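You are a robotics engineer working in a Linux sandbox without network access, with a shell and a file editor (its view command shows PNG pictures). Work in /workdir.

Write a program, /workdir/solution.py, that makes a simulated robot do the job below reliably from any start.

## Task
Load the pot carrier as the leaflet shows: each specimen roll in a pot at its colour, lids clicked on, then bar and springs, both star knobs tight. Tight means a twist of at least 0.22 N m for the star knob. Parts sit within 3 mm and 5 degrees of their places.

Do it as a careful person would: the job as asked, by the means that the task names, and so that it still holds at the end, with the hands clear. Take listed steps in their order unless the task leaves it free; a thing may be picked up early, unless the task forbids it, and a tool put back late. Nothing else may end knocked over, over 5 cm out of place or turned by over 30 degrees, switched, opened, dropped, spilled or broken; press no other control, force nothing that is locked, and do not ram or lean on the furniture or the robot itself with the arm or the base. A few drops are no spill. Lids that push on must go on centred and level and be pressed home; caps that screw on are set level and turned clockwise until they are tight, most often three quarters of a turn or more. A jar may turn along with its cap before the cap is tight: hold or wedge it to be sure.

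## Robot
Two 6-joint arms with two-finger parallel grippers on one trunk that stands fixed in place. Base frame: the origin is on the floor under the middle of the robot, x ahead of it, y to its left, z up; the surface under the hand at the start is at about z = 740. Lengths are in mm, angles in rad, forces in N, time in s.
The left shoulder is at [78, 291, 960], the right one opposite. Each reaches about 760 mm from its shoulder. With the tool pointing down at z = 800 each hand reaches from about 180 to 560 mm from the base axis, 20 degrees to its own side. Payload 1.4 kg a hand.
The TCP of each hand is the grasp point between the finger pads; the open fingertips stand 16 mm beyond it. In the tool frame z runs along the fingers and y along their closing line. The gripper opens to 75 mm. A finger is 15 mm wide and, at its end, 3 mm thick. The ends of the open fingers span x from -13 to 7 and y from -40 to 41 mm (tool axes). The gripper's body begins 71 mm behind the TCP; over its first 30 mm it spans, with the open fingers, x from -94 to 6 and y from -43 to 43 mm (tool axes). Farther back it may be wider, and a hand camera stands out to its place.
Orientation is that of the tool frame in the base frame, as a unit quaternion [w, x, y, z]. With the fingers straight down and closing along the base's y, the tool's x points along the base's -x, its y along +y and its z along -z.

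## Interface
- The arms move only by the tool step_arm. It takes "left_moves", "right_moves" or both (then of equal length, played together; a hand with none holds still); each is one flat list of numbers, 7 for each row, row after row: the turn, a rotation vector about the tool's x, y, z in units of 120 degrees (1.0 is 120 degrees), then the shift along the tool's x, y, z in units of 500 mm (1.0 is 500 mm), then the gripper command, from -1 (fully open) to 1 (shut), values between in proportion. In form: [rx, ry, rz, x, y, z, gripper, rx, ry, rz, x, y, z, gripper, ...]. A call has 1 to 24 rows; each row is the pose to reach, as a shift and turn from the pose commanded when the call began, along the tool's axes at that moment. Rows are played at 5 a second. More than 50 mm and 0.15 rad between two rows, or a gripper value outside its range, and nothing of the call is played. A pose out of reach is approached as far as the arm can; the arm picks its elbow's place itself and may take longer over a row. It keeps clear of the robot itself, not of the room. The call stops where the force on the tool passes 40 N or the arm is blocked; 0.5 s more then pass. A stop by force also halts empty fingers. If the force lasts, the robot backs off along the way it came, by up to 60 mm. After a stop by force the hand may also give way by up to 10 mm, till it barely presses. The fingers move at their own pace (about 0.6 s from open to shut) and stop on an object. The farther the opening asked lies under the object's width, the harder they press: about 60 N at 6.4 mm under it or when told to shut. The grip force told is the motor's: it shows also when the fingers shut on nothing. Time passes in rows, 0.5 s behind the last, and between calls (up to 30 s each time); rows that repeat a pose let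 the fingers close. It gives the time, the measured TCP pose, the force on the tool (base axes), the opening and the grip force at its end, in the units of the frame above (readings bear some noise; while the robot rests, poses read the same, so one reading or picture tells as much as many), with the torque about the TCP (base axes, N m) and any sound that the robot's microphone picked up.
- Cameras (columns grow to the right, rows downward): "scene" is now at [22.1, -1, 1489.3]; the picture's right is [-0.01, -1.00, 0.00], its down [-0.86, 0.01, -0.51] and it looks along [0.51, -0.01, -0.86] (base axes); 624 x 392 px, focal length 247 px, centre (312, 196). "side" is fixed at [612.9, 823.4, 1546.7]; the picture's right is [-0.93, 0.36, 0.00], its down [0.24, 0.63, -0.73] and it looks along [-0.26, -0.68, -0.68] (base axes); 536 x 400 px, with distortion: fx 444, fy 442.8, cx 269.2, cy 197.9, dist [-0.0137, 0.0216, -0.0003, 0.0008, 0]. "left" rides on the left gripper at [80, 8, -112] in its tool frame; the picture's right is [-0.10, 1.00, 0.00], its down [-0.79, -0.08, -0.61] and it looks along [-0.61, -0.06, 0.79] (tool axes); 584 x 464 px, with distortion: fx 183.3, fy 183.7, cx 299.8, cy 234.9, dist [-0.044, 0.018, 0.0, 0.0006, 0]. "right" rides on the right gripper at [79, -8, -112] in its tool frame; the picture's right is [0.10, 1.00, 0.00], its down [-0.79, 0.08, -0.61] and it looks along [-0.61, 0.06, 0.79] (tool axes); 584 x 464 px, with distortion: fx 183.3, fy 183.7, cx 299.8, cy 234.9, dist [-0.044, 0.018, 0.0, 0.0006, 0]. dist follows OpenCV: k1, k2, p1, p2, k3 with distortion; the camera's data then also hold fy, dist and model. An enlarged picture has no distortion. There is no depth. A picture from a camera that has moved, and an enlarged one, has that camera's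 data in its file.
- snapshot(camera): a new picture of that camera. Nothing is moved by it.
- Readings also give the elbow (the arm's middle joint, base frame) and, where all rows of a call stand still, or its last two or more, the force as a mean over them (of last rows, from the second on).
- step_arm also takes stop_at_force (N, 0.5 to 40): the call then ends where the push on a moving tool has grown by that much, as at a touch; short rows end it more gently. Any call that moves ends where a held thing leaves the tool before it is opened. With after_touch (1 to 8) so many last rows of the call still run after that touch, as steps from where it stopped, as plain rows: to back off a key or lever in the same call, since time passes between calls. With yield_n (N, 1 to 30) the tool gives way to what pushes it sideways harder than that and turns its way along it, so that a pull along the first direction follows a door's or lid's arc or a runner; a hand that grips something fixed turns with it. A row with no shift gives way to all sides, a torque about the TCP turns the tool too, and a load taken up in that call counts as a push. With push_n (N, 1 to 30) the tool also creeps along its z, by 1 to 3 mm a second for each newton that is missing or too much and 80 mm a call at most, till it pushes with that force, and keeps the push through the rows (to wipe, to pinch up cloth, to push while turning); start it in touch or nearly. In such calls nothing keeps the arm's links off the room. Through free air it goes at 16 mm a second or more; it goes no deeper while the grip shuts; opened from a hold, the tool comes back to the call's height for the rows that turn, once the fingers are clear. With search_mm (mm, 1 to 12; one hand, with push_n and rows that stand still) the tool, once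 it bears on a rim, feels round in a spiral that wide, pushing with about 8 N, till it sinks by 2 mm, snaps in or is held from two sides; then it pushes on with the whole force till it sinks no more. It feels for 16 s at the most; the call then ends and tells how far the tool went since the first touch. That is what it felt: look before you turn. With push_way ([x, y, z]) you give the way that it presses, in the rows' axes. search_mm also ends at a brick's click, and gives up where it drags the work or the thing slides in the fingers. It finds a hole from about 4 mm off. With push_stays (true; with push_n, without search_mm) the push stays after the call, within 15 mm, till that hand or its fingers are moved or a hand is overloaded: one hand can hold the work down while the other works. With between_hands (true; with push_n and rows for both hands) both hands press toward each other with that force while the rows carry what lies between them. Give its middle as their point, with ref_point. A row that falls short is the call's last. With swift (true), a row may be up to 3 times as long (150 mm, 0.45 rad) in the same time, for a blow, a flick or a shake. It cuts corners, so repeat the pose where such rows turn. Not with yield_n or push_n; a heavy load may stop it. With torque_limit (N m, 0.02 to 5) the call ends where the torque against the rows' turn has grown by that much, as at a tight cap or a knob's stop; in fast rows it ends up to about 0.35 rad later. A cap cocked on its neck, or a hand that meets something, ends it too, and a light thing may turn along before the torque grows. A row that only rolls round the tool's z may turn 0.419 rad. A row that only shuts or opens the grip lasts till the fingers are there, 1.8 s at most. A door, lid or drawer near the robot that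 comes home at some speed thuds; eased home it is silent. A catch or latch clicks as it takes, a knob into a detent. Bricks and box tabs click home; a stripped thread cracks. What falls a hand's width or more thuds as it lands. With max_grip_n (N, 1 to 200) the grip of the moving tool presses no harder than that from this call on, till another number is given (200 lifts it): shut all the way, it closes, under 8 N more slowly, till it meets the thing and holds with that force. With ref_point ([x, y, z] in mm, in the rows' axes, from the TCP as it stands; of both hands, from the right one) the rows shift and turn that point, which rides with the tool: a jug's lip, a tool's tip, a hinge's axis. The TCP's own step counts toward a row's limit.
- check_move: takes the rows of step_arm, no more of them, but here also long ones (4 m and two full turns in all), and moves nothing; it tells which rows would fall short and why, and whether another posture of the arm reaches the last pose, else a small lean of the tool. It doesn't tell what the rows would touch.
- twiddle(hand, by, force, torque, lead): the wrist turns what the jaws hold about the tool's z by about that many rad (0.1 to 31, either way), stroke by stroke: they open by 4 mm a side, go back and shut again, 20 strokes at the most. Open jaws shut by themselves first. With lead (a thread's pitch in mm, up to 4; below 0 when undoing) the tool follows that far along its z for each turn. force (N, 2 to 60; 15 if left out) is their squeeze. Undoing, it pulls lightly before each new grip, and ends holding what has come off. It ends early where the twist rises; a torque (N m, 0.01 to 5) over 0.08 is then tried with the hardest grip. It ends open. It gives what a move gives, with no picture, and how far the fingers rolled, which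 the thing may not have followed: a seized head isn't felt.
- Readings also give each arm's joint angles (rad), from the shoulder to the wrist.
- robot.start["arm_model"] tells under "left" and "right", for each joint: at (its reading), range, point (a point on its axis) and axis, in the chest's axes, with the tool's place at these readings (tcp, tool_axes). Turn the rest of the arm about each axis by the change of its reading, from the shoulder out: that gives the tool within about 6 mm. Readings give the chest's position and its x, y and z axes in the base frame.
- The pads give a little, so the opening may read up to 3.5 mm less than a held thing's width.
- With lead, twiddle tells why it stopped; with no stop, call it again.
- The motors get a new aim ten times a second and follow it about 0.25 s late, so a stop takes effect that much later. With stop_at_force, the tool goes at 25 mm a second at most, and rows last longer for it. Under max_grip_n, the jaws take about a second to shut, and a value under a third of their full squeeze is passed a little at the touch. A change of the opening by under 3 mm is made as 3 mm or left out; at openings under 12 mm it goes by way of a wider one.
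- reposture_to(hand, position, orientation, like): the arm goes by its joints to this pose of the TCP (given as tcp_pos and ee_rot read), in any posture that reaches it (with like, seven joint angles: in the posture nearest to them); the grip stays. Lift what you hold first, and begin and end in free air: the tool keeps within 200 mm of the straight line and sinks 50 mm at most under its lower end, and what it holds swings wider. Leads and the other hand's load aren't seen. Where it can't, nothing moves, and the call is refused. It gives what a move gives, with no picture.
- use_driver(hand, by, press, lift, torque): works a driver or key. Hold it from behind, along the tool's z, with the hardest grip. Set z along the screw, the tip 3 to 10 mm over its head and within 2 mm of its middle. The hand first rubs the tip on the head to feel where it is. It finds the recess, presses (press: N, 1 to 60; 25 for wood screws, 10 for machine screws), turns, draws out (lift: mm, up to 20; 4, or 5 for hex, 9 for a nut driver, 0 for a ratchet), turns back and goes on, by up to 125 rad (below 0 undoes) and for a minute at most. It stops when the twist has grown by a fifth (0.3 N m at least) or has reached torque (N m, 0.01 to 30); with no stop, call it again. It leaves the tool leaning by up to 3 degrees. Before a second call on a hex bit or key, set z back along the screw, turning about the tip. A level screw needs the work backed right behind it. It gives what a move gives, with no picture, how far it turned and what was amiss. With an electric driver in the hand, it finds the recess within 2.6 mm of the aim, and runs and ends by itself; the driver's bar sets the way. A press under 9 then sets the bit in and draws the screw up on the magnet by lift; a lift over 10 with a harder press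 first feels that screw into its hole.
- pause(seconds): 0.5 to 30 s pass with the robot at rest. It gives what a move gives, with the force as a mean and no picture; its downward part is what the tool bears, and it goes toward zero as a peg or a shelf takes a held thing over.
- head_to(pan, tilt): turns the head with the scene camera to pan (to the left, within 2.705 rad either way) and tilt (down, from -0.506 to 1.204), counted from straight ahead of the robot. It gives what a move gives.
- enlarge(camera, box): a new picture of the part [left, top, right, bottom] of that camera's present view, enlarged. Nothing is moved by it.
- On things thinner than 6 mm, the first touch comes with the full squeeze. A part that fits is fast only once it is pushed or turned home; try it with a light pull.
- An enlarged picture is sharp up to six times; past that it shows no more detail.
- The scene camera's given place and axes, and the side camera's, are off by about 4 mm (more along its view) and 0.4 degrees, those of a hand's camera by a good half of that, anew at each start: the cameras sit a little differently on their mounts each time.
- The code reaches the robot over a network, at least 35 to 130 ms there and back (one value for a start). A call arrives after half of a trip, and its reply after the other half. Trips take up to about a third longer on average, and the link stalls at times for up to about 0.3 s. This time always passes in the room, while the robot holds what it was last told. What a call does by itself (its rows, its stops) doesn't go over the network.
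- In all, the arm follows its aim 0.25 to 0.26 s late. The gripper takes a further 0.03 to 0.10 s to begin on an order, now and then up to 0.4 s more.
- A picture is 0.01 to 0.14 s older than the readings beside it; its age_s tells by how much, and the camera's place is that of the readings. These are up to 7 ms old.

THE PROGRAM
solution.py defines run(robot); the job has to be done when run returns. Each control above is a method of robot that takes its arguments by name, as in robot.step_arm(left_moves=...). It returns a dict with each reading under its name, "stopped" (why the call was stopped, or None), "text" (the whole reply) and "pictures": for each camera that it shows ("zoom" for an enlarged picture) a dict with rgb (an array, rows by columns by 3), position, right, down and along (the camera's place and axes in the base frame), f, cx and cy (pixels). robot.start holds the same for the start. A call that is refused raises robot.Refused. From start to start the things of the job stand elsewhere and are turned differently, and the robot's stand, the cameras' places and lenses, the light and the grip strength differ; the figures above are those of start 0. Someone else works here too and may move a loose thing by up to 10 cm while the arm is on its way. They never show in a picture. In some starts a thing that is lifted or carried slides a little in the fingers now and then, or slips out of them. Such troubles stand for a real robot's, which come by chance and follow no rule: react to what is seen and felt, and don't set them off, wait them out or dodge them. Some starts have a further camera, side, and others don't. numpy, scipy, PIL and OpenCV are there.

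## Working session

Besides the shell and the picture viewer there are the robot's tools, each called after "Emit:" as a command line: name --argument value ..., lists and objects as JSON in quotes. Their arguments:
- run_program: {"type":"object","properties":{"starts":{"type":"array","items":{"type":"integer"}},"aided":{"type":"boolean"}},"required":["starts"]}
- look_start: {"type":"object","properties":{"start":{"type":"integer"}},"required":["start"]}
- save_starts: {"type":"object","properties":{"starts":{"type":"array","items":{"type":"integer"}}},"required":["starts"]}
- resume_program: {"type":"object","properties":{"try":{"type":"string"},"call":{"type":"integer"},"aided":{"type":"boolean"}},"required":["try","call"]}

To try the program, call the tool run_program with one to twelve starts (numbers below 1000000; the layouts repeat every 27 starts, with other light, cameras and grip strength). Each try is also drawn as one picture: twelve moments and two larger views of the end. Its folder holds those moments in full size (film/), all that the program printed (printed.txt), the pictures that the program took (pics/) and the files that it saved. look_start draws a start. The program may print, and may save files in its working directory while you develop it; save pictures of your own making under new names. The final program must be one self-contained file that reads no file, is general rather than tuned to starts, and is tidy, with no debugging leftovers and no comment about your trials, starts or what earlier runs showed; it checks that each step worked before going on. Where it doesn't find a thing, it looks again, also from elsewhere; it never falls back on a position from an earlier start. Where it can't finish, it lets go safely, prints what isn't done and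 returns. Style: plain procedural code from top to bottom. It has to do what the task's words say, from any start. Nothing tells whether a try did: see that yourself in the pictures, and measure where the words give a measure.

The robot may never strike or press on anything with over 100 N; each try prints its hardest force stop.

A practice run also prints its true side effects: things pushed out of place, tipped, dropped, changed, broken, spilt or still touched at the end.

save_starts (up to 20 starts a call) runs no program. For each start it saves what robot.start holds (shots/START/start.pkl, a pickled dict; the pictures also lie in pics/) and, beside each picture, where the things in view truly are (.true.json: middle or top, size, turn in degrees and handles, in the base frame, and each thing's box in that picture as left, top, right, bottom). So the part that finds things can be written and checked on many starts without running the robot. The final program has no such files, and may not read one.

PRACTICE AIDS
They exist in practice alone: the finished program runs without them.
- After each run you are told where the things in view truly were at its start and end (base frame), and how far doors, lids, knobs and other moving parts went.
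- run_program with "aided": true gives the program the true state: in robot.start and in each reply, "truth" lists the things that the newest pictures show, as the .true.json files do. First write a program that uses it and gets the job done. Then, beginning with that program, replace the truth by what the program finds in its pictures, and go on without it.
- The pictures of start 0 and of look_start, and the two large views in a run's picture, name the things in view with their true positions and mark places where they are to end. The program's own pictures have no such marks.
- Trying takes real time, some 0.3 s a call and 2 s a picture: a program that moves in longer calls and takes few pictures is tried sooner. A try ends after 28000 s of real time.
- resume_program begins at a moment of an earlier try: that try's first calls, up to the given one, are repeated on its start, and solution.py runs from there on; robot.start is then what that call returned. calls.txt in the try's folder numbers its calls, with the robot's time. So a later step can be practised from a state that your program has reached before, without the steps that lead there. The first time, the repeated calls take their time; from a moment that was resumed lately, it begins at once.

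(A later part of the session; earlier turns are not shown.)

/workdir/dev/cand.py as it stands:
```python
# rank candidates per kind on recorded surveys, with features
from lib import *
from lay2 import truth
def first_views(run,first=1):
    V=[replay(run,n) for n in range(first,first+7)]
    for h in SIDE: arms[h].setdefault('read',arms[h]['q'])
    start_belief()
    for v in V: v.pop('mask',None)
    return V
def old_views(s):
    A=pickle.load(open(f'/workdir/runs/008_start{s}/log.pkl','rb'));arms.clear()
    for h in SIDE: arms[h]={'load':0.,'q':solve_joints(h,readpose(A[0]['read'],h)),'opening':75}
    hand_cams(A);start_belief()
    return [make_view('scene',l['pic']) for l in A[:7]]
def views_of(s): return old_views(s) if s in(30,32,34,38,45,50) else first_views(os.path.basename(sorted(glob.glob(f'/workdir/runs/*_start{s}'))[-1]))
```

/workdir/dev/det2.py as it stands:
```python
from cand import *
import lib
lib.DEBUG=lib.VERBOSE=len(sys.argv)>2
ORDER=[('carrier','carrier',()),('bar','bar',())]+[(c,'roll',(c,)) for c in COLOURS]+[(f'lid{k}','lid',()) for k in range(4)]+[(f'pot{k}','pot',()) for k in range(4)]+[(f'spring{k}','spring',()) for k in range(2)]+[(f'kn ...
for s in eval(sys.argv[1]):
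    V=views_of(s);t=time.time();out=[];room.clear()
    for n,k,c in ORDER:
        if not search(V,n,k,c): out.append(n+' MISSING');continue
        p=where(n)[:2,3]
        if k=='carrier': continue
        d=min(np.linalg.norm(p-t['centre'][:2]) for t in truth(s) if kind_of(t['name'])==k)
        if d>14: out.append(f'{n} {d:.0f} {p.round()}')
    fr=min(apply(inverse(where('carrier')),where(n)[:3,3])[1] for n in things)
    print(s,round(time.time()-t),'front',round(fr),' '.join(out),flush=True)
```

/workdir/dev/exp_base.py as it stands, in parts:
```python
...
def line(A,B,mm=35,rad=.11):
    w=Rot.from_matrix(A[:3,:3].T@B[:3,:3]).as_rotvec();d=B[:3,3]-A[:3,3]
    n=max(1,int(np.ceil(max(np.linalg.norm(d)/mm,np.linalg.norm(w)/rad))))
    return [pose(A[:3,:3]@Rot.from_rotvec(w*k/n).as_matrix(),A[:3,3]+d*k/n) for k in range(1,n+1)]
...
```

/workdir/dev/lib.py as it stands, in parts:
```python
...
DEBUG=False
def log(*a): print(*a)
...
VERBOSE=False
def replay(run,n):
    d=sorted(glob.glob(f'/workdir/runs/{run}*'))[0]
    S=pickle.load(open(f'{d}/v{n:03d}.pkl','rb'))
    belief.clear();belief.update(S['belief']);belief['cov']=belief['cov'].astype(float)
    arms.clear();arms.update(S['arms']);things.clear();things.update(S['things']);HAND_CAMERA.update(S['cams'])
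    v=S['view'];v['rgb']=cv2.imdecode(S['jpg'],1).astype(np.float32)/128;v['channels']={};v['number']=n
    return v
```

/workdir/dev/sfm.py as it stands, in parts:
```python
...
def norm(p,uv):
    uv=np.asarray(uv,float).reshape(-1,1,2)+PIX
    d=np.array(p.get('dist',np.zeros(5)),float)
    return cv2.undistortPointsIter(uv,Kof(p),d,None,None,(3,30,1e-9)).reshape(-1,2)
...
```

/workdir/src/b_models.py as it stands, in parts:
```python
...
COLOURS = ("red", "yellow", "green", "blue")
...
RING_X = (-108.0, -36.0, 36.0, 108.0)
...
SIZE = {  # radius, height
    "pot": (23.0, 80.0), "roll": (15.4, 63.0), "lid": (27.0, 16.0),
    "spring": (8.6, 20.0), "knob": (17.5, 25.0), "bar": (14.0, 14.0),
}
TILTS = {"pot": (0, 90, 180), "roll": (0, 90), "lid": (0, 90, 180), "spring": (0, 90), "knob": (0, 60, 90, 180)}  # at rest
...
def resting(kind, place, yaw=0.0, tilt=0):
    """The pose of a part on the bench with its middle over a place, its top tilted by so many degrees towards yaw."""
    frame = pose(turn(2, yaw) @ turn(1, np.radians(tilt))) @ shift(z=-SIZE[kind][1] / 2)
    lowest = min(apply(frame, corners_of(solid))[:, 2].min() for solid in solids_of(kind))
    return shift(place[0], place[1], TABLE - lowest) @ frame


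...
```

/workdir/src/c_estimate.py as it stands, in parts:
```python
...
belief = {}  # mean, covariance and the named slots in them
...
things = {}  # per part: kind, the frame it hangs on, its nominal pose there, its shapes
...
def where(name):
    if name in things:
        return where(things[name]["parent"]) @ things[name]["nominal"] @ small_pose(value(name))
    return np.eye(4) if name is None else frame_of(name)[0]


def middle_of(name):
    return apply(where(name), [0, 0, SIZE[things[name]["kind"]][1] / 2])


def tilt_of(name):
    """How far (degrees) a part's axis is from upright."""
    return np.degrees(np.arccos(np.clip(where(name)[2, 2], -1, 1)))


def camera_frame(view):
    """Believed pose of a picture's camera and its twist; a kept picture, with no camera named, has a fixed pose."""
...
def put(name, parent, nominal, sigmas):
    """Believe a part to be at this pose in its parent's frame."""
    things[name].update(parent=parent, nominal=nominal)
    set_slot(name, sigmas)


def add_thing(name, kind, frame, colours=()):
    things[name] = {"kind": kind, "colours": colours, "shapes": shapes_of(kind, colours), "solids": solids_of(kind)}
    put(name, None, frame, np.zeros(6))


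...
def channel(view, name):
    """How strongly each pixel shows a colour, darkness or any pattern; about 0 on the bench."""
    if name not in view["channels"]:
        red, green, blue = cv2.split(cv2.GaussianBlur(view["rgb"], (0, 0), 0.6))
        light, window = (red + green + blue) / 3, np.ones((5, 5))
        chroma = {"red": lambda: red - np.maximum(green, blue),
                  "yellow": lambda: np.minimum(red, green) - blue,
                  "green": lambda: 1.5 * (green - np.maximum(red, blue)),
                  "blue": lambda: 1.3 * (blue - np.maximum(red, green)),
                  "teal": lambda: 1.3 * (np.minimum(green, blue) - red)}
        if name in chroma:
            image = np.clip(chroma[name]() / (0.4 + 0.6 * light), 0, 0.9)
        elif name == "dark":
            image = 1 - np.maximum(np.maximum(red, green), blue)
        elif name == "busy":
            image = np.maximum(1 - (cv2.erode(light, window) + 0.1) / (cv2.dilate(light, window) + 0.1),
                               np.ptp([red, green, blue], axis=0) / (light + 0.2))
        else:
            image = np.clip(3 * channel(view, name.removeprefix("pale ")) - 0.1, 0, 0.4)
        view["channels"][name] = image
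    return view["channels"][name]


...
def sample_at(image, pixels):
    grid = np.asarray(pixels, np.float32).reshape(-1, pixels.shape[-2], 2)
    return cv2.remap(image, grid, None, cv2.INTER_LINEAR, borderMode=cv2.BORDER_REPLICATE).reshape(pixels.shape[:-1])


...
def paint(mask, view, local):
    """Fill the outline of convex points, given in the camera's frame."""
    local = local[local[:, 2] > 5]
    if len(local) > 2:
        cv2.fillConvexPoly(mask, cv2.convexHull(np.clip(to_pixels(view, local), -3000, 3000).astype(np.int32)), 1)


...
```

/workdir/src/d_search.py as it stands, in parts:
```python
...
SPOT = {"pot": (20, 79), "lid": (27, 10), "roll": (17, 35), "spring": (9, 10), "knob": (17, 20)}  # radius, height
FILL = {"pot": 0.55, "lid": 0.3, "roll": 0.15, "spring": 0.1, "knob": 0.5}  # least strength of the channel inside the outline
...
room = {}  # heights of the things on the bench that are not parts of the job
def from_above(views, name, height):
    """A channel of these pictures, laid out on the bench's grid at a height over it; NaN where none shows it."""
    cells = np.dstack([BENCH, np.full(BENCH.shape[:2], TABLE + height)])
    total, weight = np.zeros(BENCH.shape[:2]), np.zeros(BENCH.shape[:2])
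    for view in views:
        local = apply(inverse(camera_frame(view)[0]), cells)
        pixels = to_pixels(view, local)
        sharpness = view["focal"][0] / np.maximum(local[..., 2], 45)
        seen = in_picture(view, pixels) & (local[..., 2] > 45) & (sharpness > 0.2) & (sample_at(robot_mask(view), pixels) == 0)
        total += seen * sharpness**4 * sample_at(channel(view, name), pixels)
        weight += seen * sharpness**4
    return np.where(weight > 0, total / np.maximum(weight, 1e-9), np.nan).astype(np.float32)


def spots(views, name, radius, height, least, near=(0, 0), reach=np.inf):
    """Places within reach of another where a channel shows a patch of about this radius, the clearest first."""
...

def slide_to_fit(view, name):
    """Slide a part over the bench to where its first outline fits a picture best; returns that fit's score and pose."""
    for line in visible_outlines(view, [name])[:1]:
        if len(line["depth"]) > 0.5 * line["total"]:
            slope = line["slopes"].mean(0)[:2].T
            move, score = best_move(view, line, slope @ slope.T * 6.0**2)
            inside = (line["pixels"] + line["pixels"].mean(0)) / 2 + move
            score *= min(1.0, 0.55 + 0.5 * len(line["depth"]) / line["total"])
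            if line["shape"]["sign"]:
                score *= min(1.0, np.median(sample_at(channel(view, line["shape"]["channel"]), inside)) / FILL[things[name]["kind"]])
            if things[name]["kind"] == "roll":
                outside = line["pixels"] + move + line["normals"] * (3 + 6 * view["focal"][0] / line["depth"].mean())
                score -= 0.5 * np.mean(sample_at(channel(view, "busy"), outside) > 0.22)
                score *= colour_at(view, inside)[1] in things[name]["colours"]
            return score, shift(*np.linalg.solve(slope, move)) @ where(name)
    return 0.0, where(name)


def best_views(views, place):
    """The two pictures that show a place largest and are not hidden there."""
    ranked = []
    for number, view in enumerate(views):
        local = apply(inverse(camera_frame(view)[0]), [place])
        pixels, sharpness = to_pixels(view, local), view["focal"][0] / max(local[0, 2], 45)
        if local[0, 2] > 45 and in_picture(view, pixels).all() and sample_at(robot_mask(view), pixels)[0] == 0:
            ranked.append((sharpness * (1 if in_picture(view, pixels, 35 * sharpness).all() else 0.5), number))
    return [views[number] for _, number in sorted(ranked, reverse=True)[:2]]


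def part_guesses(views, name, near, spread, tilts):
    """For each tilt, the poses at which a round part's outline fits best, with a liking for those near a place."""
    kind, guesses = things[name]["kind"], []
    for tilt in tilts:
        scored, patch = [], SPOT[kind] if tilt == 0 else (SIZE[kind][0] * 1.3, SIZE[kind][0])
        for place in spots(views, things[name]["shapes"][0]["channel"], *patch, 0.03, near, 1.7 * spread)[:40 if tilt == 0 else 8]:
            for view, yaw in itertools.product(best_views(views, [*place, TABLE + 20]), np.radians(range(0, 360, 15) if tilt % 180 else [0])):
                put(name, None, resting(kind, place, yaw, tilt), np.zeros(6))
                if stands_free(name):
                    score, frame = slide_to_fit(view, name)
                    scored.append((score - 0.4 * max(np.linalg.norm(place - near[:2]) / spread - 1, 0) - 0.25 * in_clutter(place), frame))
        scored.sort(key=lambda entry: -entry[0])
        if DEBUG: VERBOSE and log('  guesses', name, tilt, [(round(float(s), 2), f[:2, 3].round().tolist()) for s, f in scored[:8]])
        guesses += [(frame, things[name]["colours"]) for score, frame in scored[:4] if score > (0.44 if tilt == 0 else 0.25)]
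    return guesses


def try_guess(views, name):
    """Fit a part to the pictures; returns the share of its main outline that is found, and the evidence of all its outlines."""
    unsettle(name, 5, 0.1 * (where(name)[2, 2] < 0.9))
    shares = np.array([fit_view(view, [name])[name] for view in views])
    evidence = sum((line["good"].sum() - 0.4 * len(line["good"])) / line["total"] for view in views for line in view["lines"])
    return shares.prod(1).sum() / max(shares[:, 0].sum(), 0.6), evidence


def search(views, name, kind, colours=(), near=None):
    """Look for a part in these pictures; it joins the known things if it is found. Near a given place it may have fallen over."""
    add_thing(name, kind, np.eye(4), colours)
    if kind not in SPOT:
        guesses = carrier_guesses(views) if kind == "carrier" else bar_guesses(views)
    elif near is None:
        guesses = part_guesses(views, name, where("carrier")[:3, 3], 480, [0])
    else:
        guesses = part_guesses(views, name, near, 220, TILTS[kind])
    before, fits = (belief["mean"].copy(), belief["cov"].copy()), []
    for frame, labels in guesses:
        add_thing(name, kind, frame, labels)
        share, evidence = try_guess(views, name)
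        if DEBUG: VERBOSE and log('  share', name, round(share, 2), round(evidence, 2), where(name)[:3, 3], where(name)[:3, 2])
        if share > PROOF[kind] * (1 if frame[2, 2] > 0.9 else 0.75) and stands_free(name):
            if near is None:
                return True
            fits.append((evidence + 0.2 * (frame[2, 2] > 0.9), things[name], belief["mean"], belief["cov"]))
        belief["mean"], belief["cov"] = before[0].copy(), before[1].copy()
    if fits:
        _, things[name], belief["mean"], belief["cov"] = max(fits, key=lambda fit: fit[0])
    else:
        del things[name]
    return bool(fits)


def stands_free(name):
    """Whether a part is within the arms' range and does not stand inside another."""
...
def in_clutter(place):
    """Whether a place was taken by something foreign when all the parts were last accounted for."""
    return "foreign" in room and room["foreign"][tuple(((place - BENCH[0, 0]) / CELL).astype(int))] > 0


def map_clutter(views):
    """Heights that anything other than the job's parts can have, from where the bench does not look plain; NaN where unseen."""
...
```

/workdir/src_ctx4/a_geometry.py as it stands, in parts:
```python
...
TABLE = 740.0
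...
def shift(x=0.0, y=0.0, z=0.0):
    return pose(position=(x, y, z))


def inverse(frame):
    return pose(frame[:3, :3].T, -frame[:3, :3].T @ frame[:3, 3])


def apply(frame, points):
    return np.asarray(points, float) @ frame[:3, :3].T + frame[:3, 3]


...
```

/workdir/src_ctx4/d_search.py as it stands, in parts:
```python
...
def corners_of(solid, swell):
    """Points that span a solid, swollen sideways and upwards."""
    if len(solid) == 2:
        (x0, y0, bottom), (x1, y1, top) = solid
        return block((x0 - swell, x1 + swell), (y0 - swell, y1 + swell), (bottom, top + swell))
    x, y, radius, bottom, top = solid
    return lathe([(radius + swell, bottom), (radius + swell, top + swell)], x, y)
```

```bash
cd /workdir && python3 - <<'E'
p='src/c_estimate.py';s=open(p).read()
s=s.replace('''            image = np.clip(3 * channel(view, name.removeprefix("pale ")) - 0.1, 0, 0.4)
''','''            gap = 2 * int(4 * view["focal"][0] / max(view["pose"][2, 3] - TABLE, 120)) + 1  # spans a roll's white seam
            image = np.clip(3 * channel(view, name.removeprefix("pale ")) - 0.1, 0, 0.4)
            image = cv2.morphologyEx(image, cv2.MORPH_CLOSE, np.ones((gap, gap)))
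''')
open(p,'w').write(s)
p='src/d_search.py';s=open(p).read()
a=s.index('def part_guesses');b=s.index('def try_guess')
s=s[:a]+'''def part_guesses(views, name, near, spread, tilt):
    """The poses at which the outline of a round part at this tilt fits best, with a liking for those near a place."""
    kind, scored = things[name]["kind"], []
    if tilt == 0:
        places = spots(views, things[name]["shapes"][0]["channel"], *SPOT[kind], 0.03, near, 1.7 * spread)[:40]
    else:
        places = spots(views, "busy" if kind == "pot" else things[name]["shapes"][0]["channel"], 1.3 * SIZE[kind][0], SIZE[kind][0], 0.03, near, 1.7 * spread)
        places = [place for place in places if not in_clutter(place)][:12]
    for place in places:
        for view, yaw in itertools.product(best_views(views, [*place, TABLE + 20]), np.radians(range(0, 360, 15) if tilt % 180 else [0])):
            put(name, None, resting(kind, place, yaw, tilt), np.zeros(6))
            if stands_free(name):
                score, frame = slide_to_fit(view, name, 6 if tilt == 0 else 0.5 * SIZE[kind][0])
                scored.append((score - 0.4 * max(np.linalg.norm(place - near[:2]) / spread - 1, 0) - 0.25 * in_clutter(place), frame))
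    scored.sort(key=lambda entry: -entry[0])
    if DEBUG: VERBOSE and log('  guesses', name, tilt, [(round(float(s), 2), f[:2, 3].round().tolist()) for s, f in scored[:8]])
    return [(frame, things[name]["colours"]) for score, frame in scored[:10 if tilt % 180 else 4] if score > (0.3 if tilt else 0.44)]


'''+s[b:]
s=s.replace('def slide_to_fit(view, name):','def slide_to_fit(view, name, spread):').replace('slope @ slope.T * 6.0**2','slope @ slope.T * spread**2')
s=s.replace('where("carrier")[:3, 3], 480, [0])','where("carrier")[:3, 3], 480, 0)').replace('guesses = part_guesses(views, name, near, 220, TILTS[kind])','guesses = [guess for tilt in TILTS[kind] for guess in part_guesses(views, name, near, 220, tilt)]')
open(p,'w').write(s)
E
cd dev; cat > lying.py <<'E'
from cand import *
import lib
ORDER=[('carrier','carrier',()),('bar','bar',())]+[(c,'roll',(c,)) for c in COLOURS]+[(f'lid{k}','lid',()) for k in range(4)]+[(f'pot{k}','pot',()) for k in range(4)]+[(f'spring{k}','spring',()) for k in range(2)]+[(f'knob{k}','knob',()) for k in range(2)]
for run,first,near,n in (('016_start110',34,(504,453),2),('016_start102',83,(698,433),0)):
    V=first_views(run,1);room.clear()
    print([n for n,k,c in ORDER if not search(V,n,k,c)]);room['foreign']=np.nan_to_num(map_clutter(V))
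    T={k:v for k,v in things.items() if 'pot' not in k};B=dict(belief)
    V=[replay(run,k) for k in range(first,first+7)]
    for v in V: v.pop('mask',None)
    things.clear();things.update(T);belief.update(B)
    for k in range(4-n-(n>0)): add_thing(f'in{k}','pot',where('carrier')@shift(RING_X[3-k],0,12)) if (n==0 and k<3) or n else 0
    for k in range(n): search(V,f'pot{k}','pot')
    lib.DEBUG=lib.VERBOSE=len(sys.argv)>1;t=time.time()
    if search(V,'x','pot',(),np.array([*near,740.])): print('=>',middle_of('x'),tilt_of('x'),where('x')[:3,2],time.time()-t)
    lib.DEBUG=False
E
python3 lying.py v | cut -c1-170; (python3 det2.py "[100,101,102,103,106,107,108,109]" > /tmp/a.txt 2>&1 & python3 det2.py "[110,111,30,32,38,45]" > /tmp/b.txt 2>&1; wait); cat /tmp/a.txt /tmp/b.txt | sed 's/knob[01] [0-9]* \[.*\]$//' | tr '\n' ';'
```

```text
[]
  guesses x 0 [(0.55, [811.0, 270.0]), (0.45, [608.0, 730.0]), (0.4, [461.0, 503.0]), (0.39, [460.0, 504.0]), (0.35, [374.0, 292.0]), (0.32, [633.0, 152.0]), (0.31, [375.
  guesses x 90 [(0.83, [690.0, 475.0]), (0.8, [740.0, 387.0]), (0.65, [675.0, 478.0]), (0.61, [611.0, 349.0]), (0.61, [667.0, 406.0]), (0.54, [620.0, 340.0]), (0.54, [595
  guesses x 180 [(0.52, [418.0, 148.0]), (0.5, [419.0, 146.0]), (0.37, [636.0, 382.0]), (0.23, [639.0, 383.0]), (0.15, [322.0, 705.0]), (0.08, [302.0, 616.0]), (0.05, [30
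  share x 0.55 0.08 [812.33 274.4  740.  ] [0. 0. 1.]
  share x 0.31 -0.47 [609.37 735.49 740.  ] [0. 0. 1.]
  share x 0.0 -0.57 [689.76 474.96 763.  ] [-0.26 -0.97  0.  ]
  share x 0.0 -0.73 [739.88 387.05 763.  ] [-0.97  0.26  0.  ]
  share x 0.0 -0.58 [674.72 478.46 763.  ] [-0. -1.  0.]
  share x 0.8 0.68 [603.4  360.53 763.  ] [0.83 0.56 0.  ]
  share x 0.52 0.66 [665.66 404.7  763.  ] [-0.82 -0.57  0.  ]
  share x 0.29 -0.18 [614.09 344.5  763.  ] [0.62 0.79 0.  ]
  share x 0.8 0.65 [600.54 364.23 763.  ] [0.87 0.49 0.  ]
  share x 0.56 0.84 [668.84 400.35 763.  ] [-0.88 -0.48  0.  ]
  share x 0.2 -0.28 [593.44 386.11 763.  ] [0.98 0.21 0.  ]
  share x 0.92 0.83 [603.26 360.78 763.  ] [0.83 0.56 0.  ]
  share x 0.86 0.59 [416.96 145.68 820.  ] [ 0. -0. -1.]
  share x 0.88 0.62 [417.07 145.34 820.  ] [ 0. -0. -1.]
  share x 0.66 0.36 [622.21 374.17 820.  ] [ 0.  0. -1.]
=> [417.07 145.34 780.  ] 180.0 [ 0. -0. -1.] 2.377825975418091
[]
  guesses x 0 [(0.74, [512.0, 353.0]), (0.73, [512.0, 353.0]), (0.62, [858.0, 381.0]), (0.56, [636.0, 167.0]), (0.54, [663.0, 252.0]), (0.48, [654.0, 727.0]), (0.47, [861
  guesses x 90 [(1.0, [631.0, 402.0]), (0.99, [631.0, 402.0]), (0.91, [625.0, 420.0]), (0.9, [625.0, 420.0]), (0.61, [633.0, 386.0]), (0.59, [633.0, 386.0]), (0.57, [609.
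  guesses x 180 [(0.53, [598.0, 422.0]), (0.45, [565.0, 558.0]), (0.4, [531.0, 205.0]), (0.39, [578.0, 378.0]), (0.39, [561.0, 558.0]), (0.37, [579.0, 394.0]), (0.36, [53
  share x 0.61 -0.35 [512.71 352.53 740.  ] [0. 0. 1.]
  share x 0.61 -0.44 [512.72 352.53 740.  ] [0. 0. 1.]
  share x 0.44 -0.51 [861.75 383.94 740.  ] [0. 0. 1.]
  share x 0.47 -0.31 [640.11 168.55 740.  ] [0. 0. 1.]
  share x 1.0 4.12 [630.98 407.73 763.  ] [-0.94 -0.34  0.  ]
  share x 1.0 4.12 [630.98 407.73 763.  ] [-0.94 -0.34  0.  ]
  share x 1.0 4.02 [630.05 409.31 763.  ] [-0.94 -0.35  0.  ]
  share x 1.0 4.02 [630.05 409.31 763.  ] [-0.94 -0.35  0.  ]
  share x 1.0 3.67 [631.62 406.25 763.  ] [-0.94 -0.34  0.  ]
  share x 1.0 3.67 [631.62 406.25 763.  ] [-0.94 -0.34  0.  ]
  share x 0.65 0.96 [621.1 427.1 763. ] [-0.83 -0.56  0.  ]
  share x 0.65 0.96 [620.37 428.03 763.  ] [-0.83 -0.56  0.  ]
  share x 0.43 0.07 [579.17 411.44 763.  ] [0.88 0.47 0.  ]
  share x 0.44 0.11 [579.21 413.39 763.  ] [0.94 0.35 0.  ]
  share x 0.34 -0.17 [599.37 421.97 820.  ] [ 0. -0. -1.]
  share x 0.59 0.47 [565.7  559.97 820.  ] [ 0.  0. -1.]
  share x 0.23 -0.26 [529.54 202.58 820.  ] [ 0.  0. -1.]
  share x 0.46 0.21 [579.11 379.09 820.  ] [ 0. -0. -1.]
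=> [593.41 394.02 763.  ] 90.0 [-0.94 -0.34  0.  ] 2.6257052421569824
100 16 front -201 ;101 13 front -206 ;102 15 front -225 ;103 13 front -220 ;106 21 front -199 ;107 8 front -225 ;108 5 front -192 ;109 5 front -200 ;110 16 front -220 ;111 13 front -224 ;30 16 front -225 ;32 13 front -230 ;38 20 front -207 ;45 8 front -212 ;
```

```bash
cd /workdir && python3 - <<'E'
p='src/d_search.py';s=open(p).read()
s=s.replace('''            if line["shape"]["sign"]:
                score *= min(1.0, np.median(sample_at(channel(view, line["shape"]["channel"]), inside)) / FILL[things[name]["kind"]])
''','''            filling, least = (line["shape"]["channel"], FILL[things[name]["kind"]]) if line["shape"]["sign"] else ("strange", 0.3)
            score *= min(1.0, np.median(sample_at(channel(view, filling), inside)) / least)
''')
s=s.replace('''"busy" if kind == "pot" else''','''"strange" if kind == "pot" else''')
s=s.replace('''def best_views(views, place):''','''def mark_strange(view):
    """Give a picture a channel for all that is neither plain bench nor a known part."""
    known, camera = np.zeros(view["size"][::-1], np.uint8), inverse(camera_frame(view)[0])
    for name in things:
        for solid in things[name]["solids"]:
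            paint(known, view, apply(camera @ where(name), corners_of(solid, 3)))
    view["channels"]["strange"] = np.clip(np.maximum(channel(view, "busy"), channel(view, "dark")), 0, 0.5) * (known == 0)


def best_views(views, place):''')
s=s.replace('''    add_thing(name, kind, np.eye(4), colours)
    if kind not in SPOT''','''    for view in views:
        mark_strange(view)
    add_thing(name, kind, np.eye(4), colours)
    if kind not in SPOT''')
open(p,'w').write(s)
E
cd dev; python3 lying.py v | cut -c1-170 | grep -v "share x 0\.[0-5]"
```

```text
[]
  guesses x 0 [(0.55, [811.0, 270.0]), (0.45, [608.0, 730.0]), (0.4, [461.0, 503.0]), (0.39, [460.0, 504.0]), (0.35, [374.0, 292.0]), (0.32, [633.0, 152.0]), (0.31, [375.
  guesses x 90 [(0.79, [670.0, 163.0]), (0.71, [667.0, 186.0]), (0.61, [414.0, 275.0]), (0.61, [374.0, 345.0]), (0.53, [403.0, 273.0]), (0.51, [437.0, 292.0]), (0.51, [38
  guesses x 180 [(0.43, [388.0, 315.0]), (0.29, [382.0, 320.0]), (0.19, [612.0, 753.0]), (0.11, [151.0, 541.0]), (0.11, [612.0, 753.0]), (0.1, [151.0, 527.0]), (0.0, [585
  share x 0.61 0.4 [416.94 277.89 763.  ] [-0.52  0.85  0.  ]
  share x 0.61 0.42 [375.29 346.24 763.  ] [ 0.52 -0.85  0.  ]
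  share x 0.6 0.39 [406.88 272.2  763.  ] [-0.04  1.    0.  ]
  share x 0.67 0.57 [435.25 290.96 763.  ] [-0.7   0.72  0.  ]
  share x 0.69 0.61 [380.29 349.1  763.  ] [ 0.68 -0.73  0.  ]
=> [407.66 319.94 763.  ] 90.0 [ 0.68 -0.73  0.  ] 2.8978781700134277
[]
  guesses x 0 [(0.74, [512.0, 353.0]), (0.73, [512.0, 353.0]), (0.62, [858.0, 381.0]), (0.56, [636.0, 167.0]), (0.54, [663.0, 252.0]), (0.48, [654.0, 727.0]), (0.47, [861
  guesses x 90 [(0.98, [633.0, 402.0]), (0.98, [632.0, 402.0]), (0.95, [624.0, 421.0]), (0.93, [632.0, 402.0]), (0.9, [625.0, 420.0]), (0.88, [633.0, 403.0]), (0.86, [624
  guesses x 180 [(0.54, [598.0, 423.0]), (0.45, [564.0, 558.0]), (0.42, [573.0, 395.0]), (0.41, [560.0, 558.0]), (0.39, [578.0, 379.0]), (0.1, [689.0, 294.0]), (0.09, [70
  share x 0.61 -0.35 [512.71 352.53 740.  ] [0. 0. 1.]
  share x 0.61 -0.44 [512.72 352.53 740.  ] [0. 0. 1.]
  share x 1.0 4.04 [631.09 407.76 763.  ] [-0.94 -0.34  0.  ]
  share x 1.0 4.12 [630.99 407.77 763.  ] [-0.94 -0.34  0.  ]
  share x 1.0 4.04 [630.   409.38 763.  ] [-0.94 -0.35  0.  ]
  share x 1.0 4.12 [630.99 407.77 763.  ] [-0.94 -0.34  0.  ]
  share x 1.0 4.04 [630.05 409.35 763.  ] [-0.94 -0.35  0.  ]
  share x 1.0 4.12 [631.08 407.79 763.  ] [-0.94 -0.34  0.  ]
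  share x 1.0 4.04 [630.   409.38 763.  ] [-0.94 -0.35  0.  ]
  share x 1.0 4.04 [630.05 409.35 763.  ] [-0.94 -0.35  0.  ]
  share x 0.71 1.3 [636.63 390.59 763.  ] [-0.99 -0.15  0.  ]
  share x 0.71 1.32 [636.64 390.59 763.  ] [-0.99 -0.15  0.  ]
=> [593.41 394.05 763.  ] 90.0 [-0.94 -0.34  0.  ] 3.4774491786956787
```

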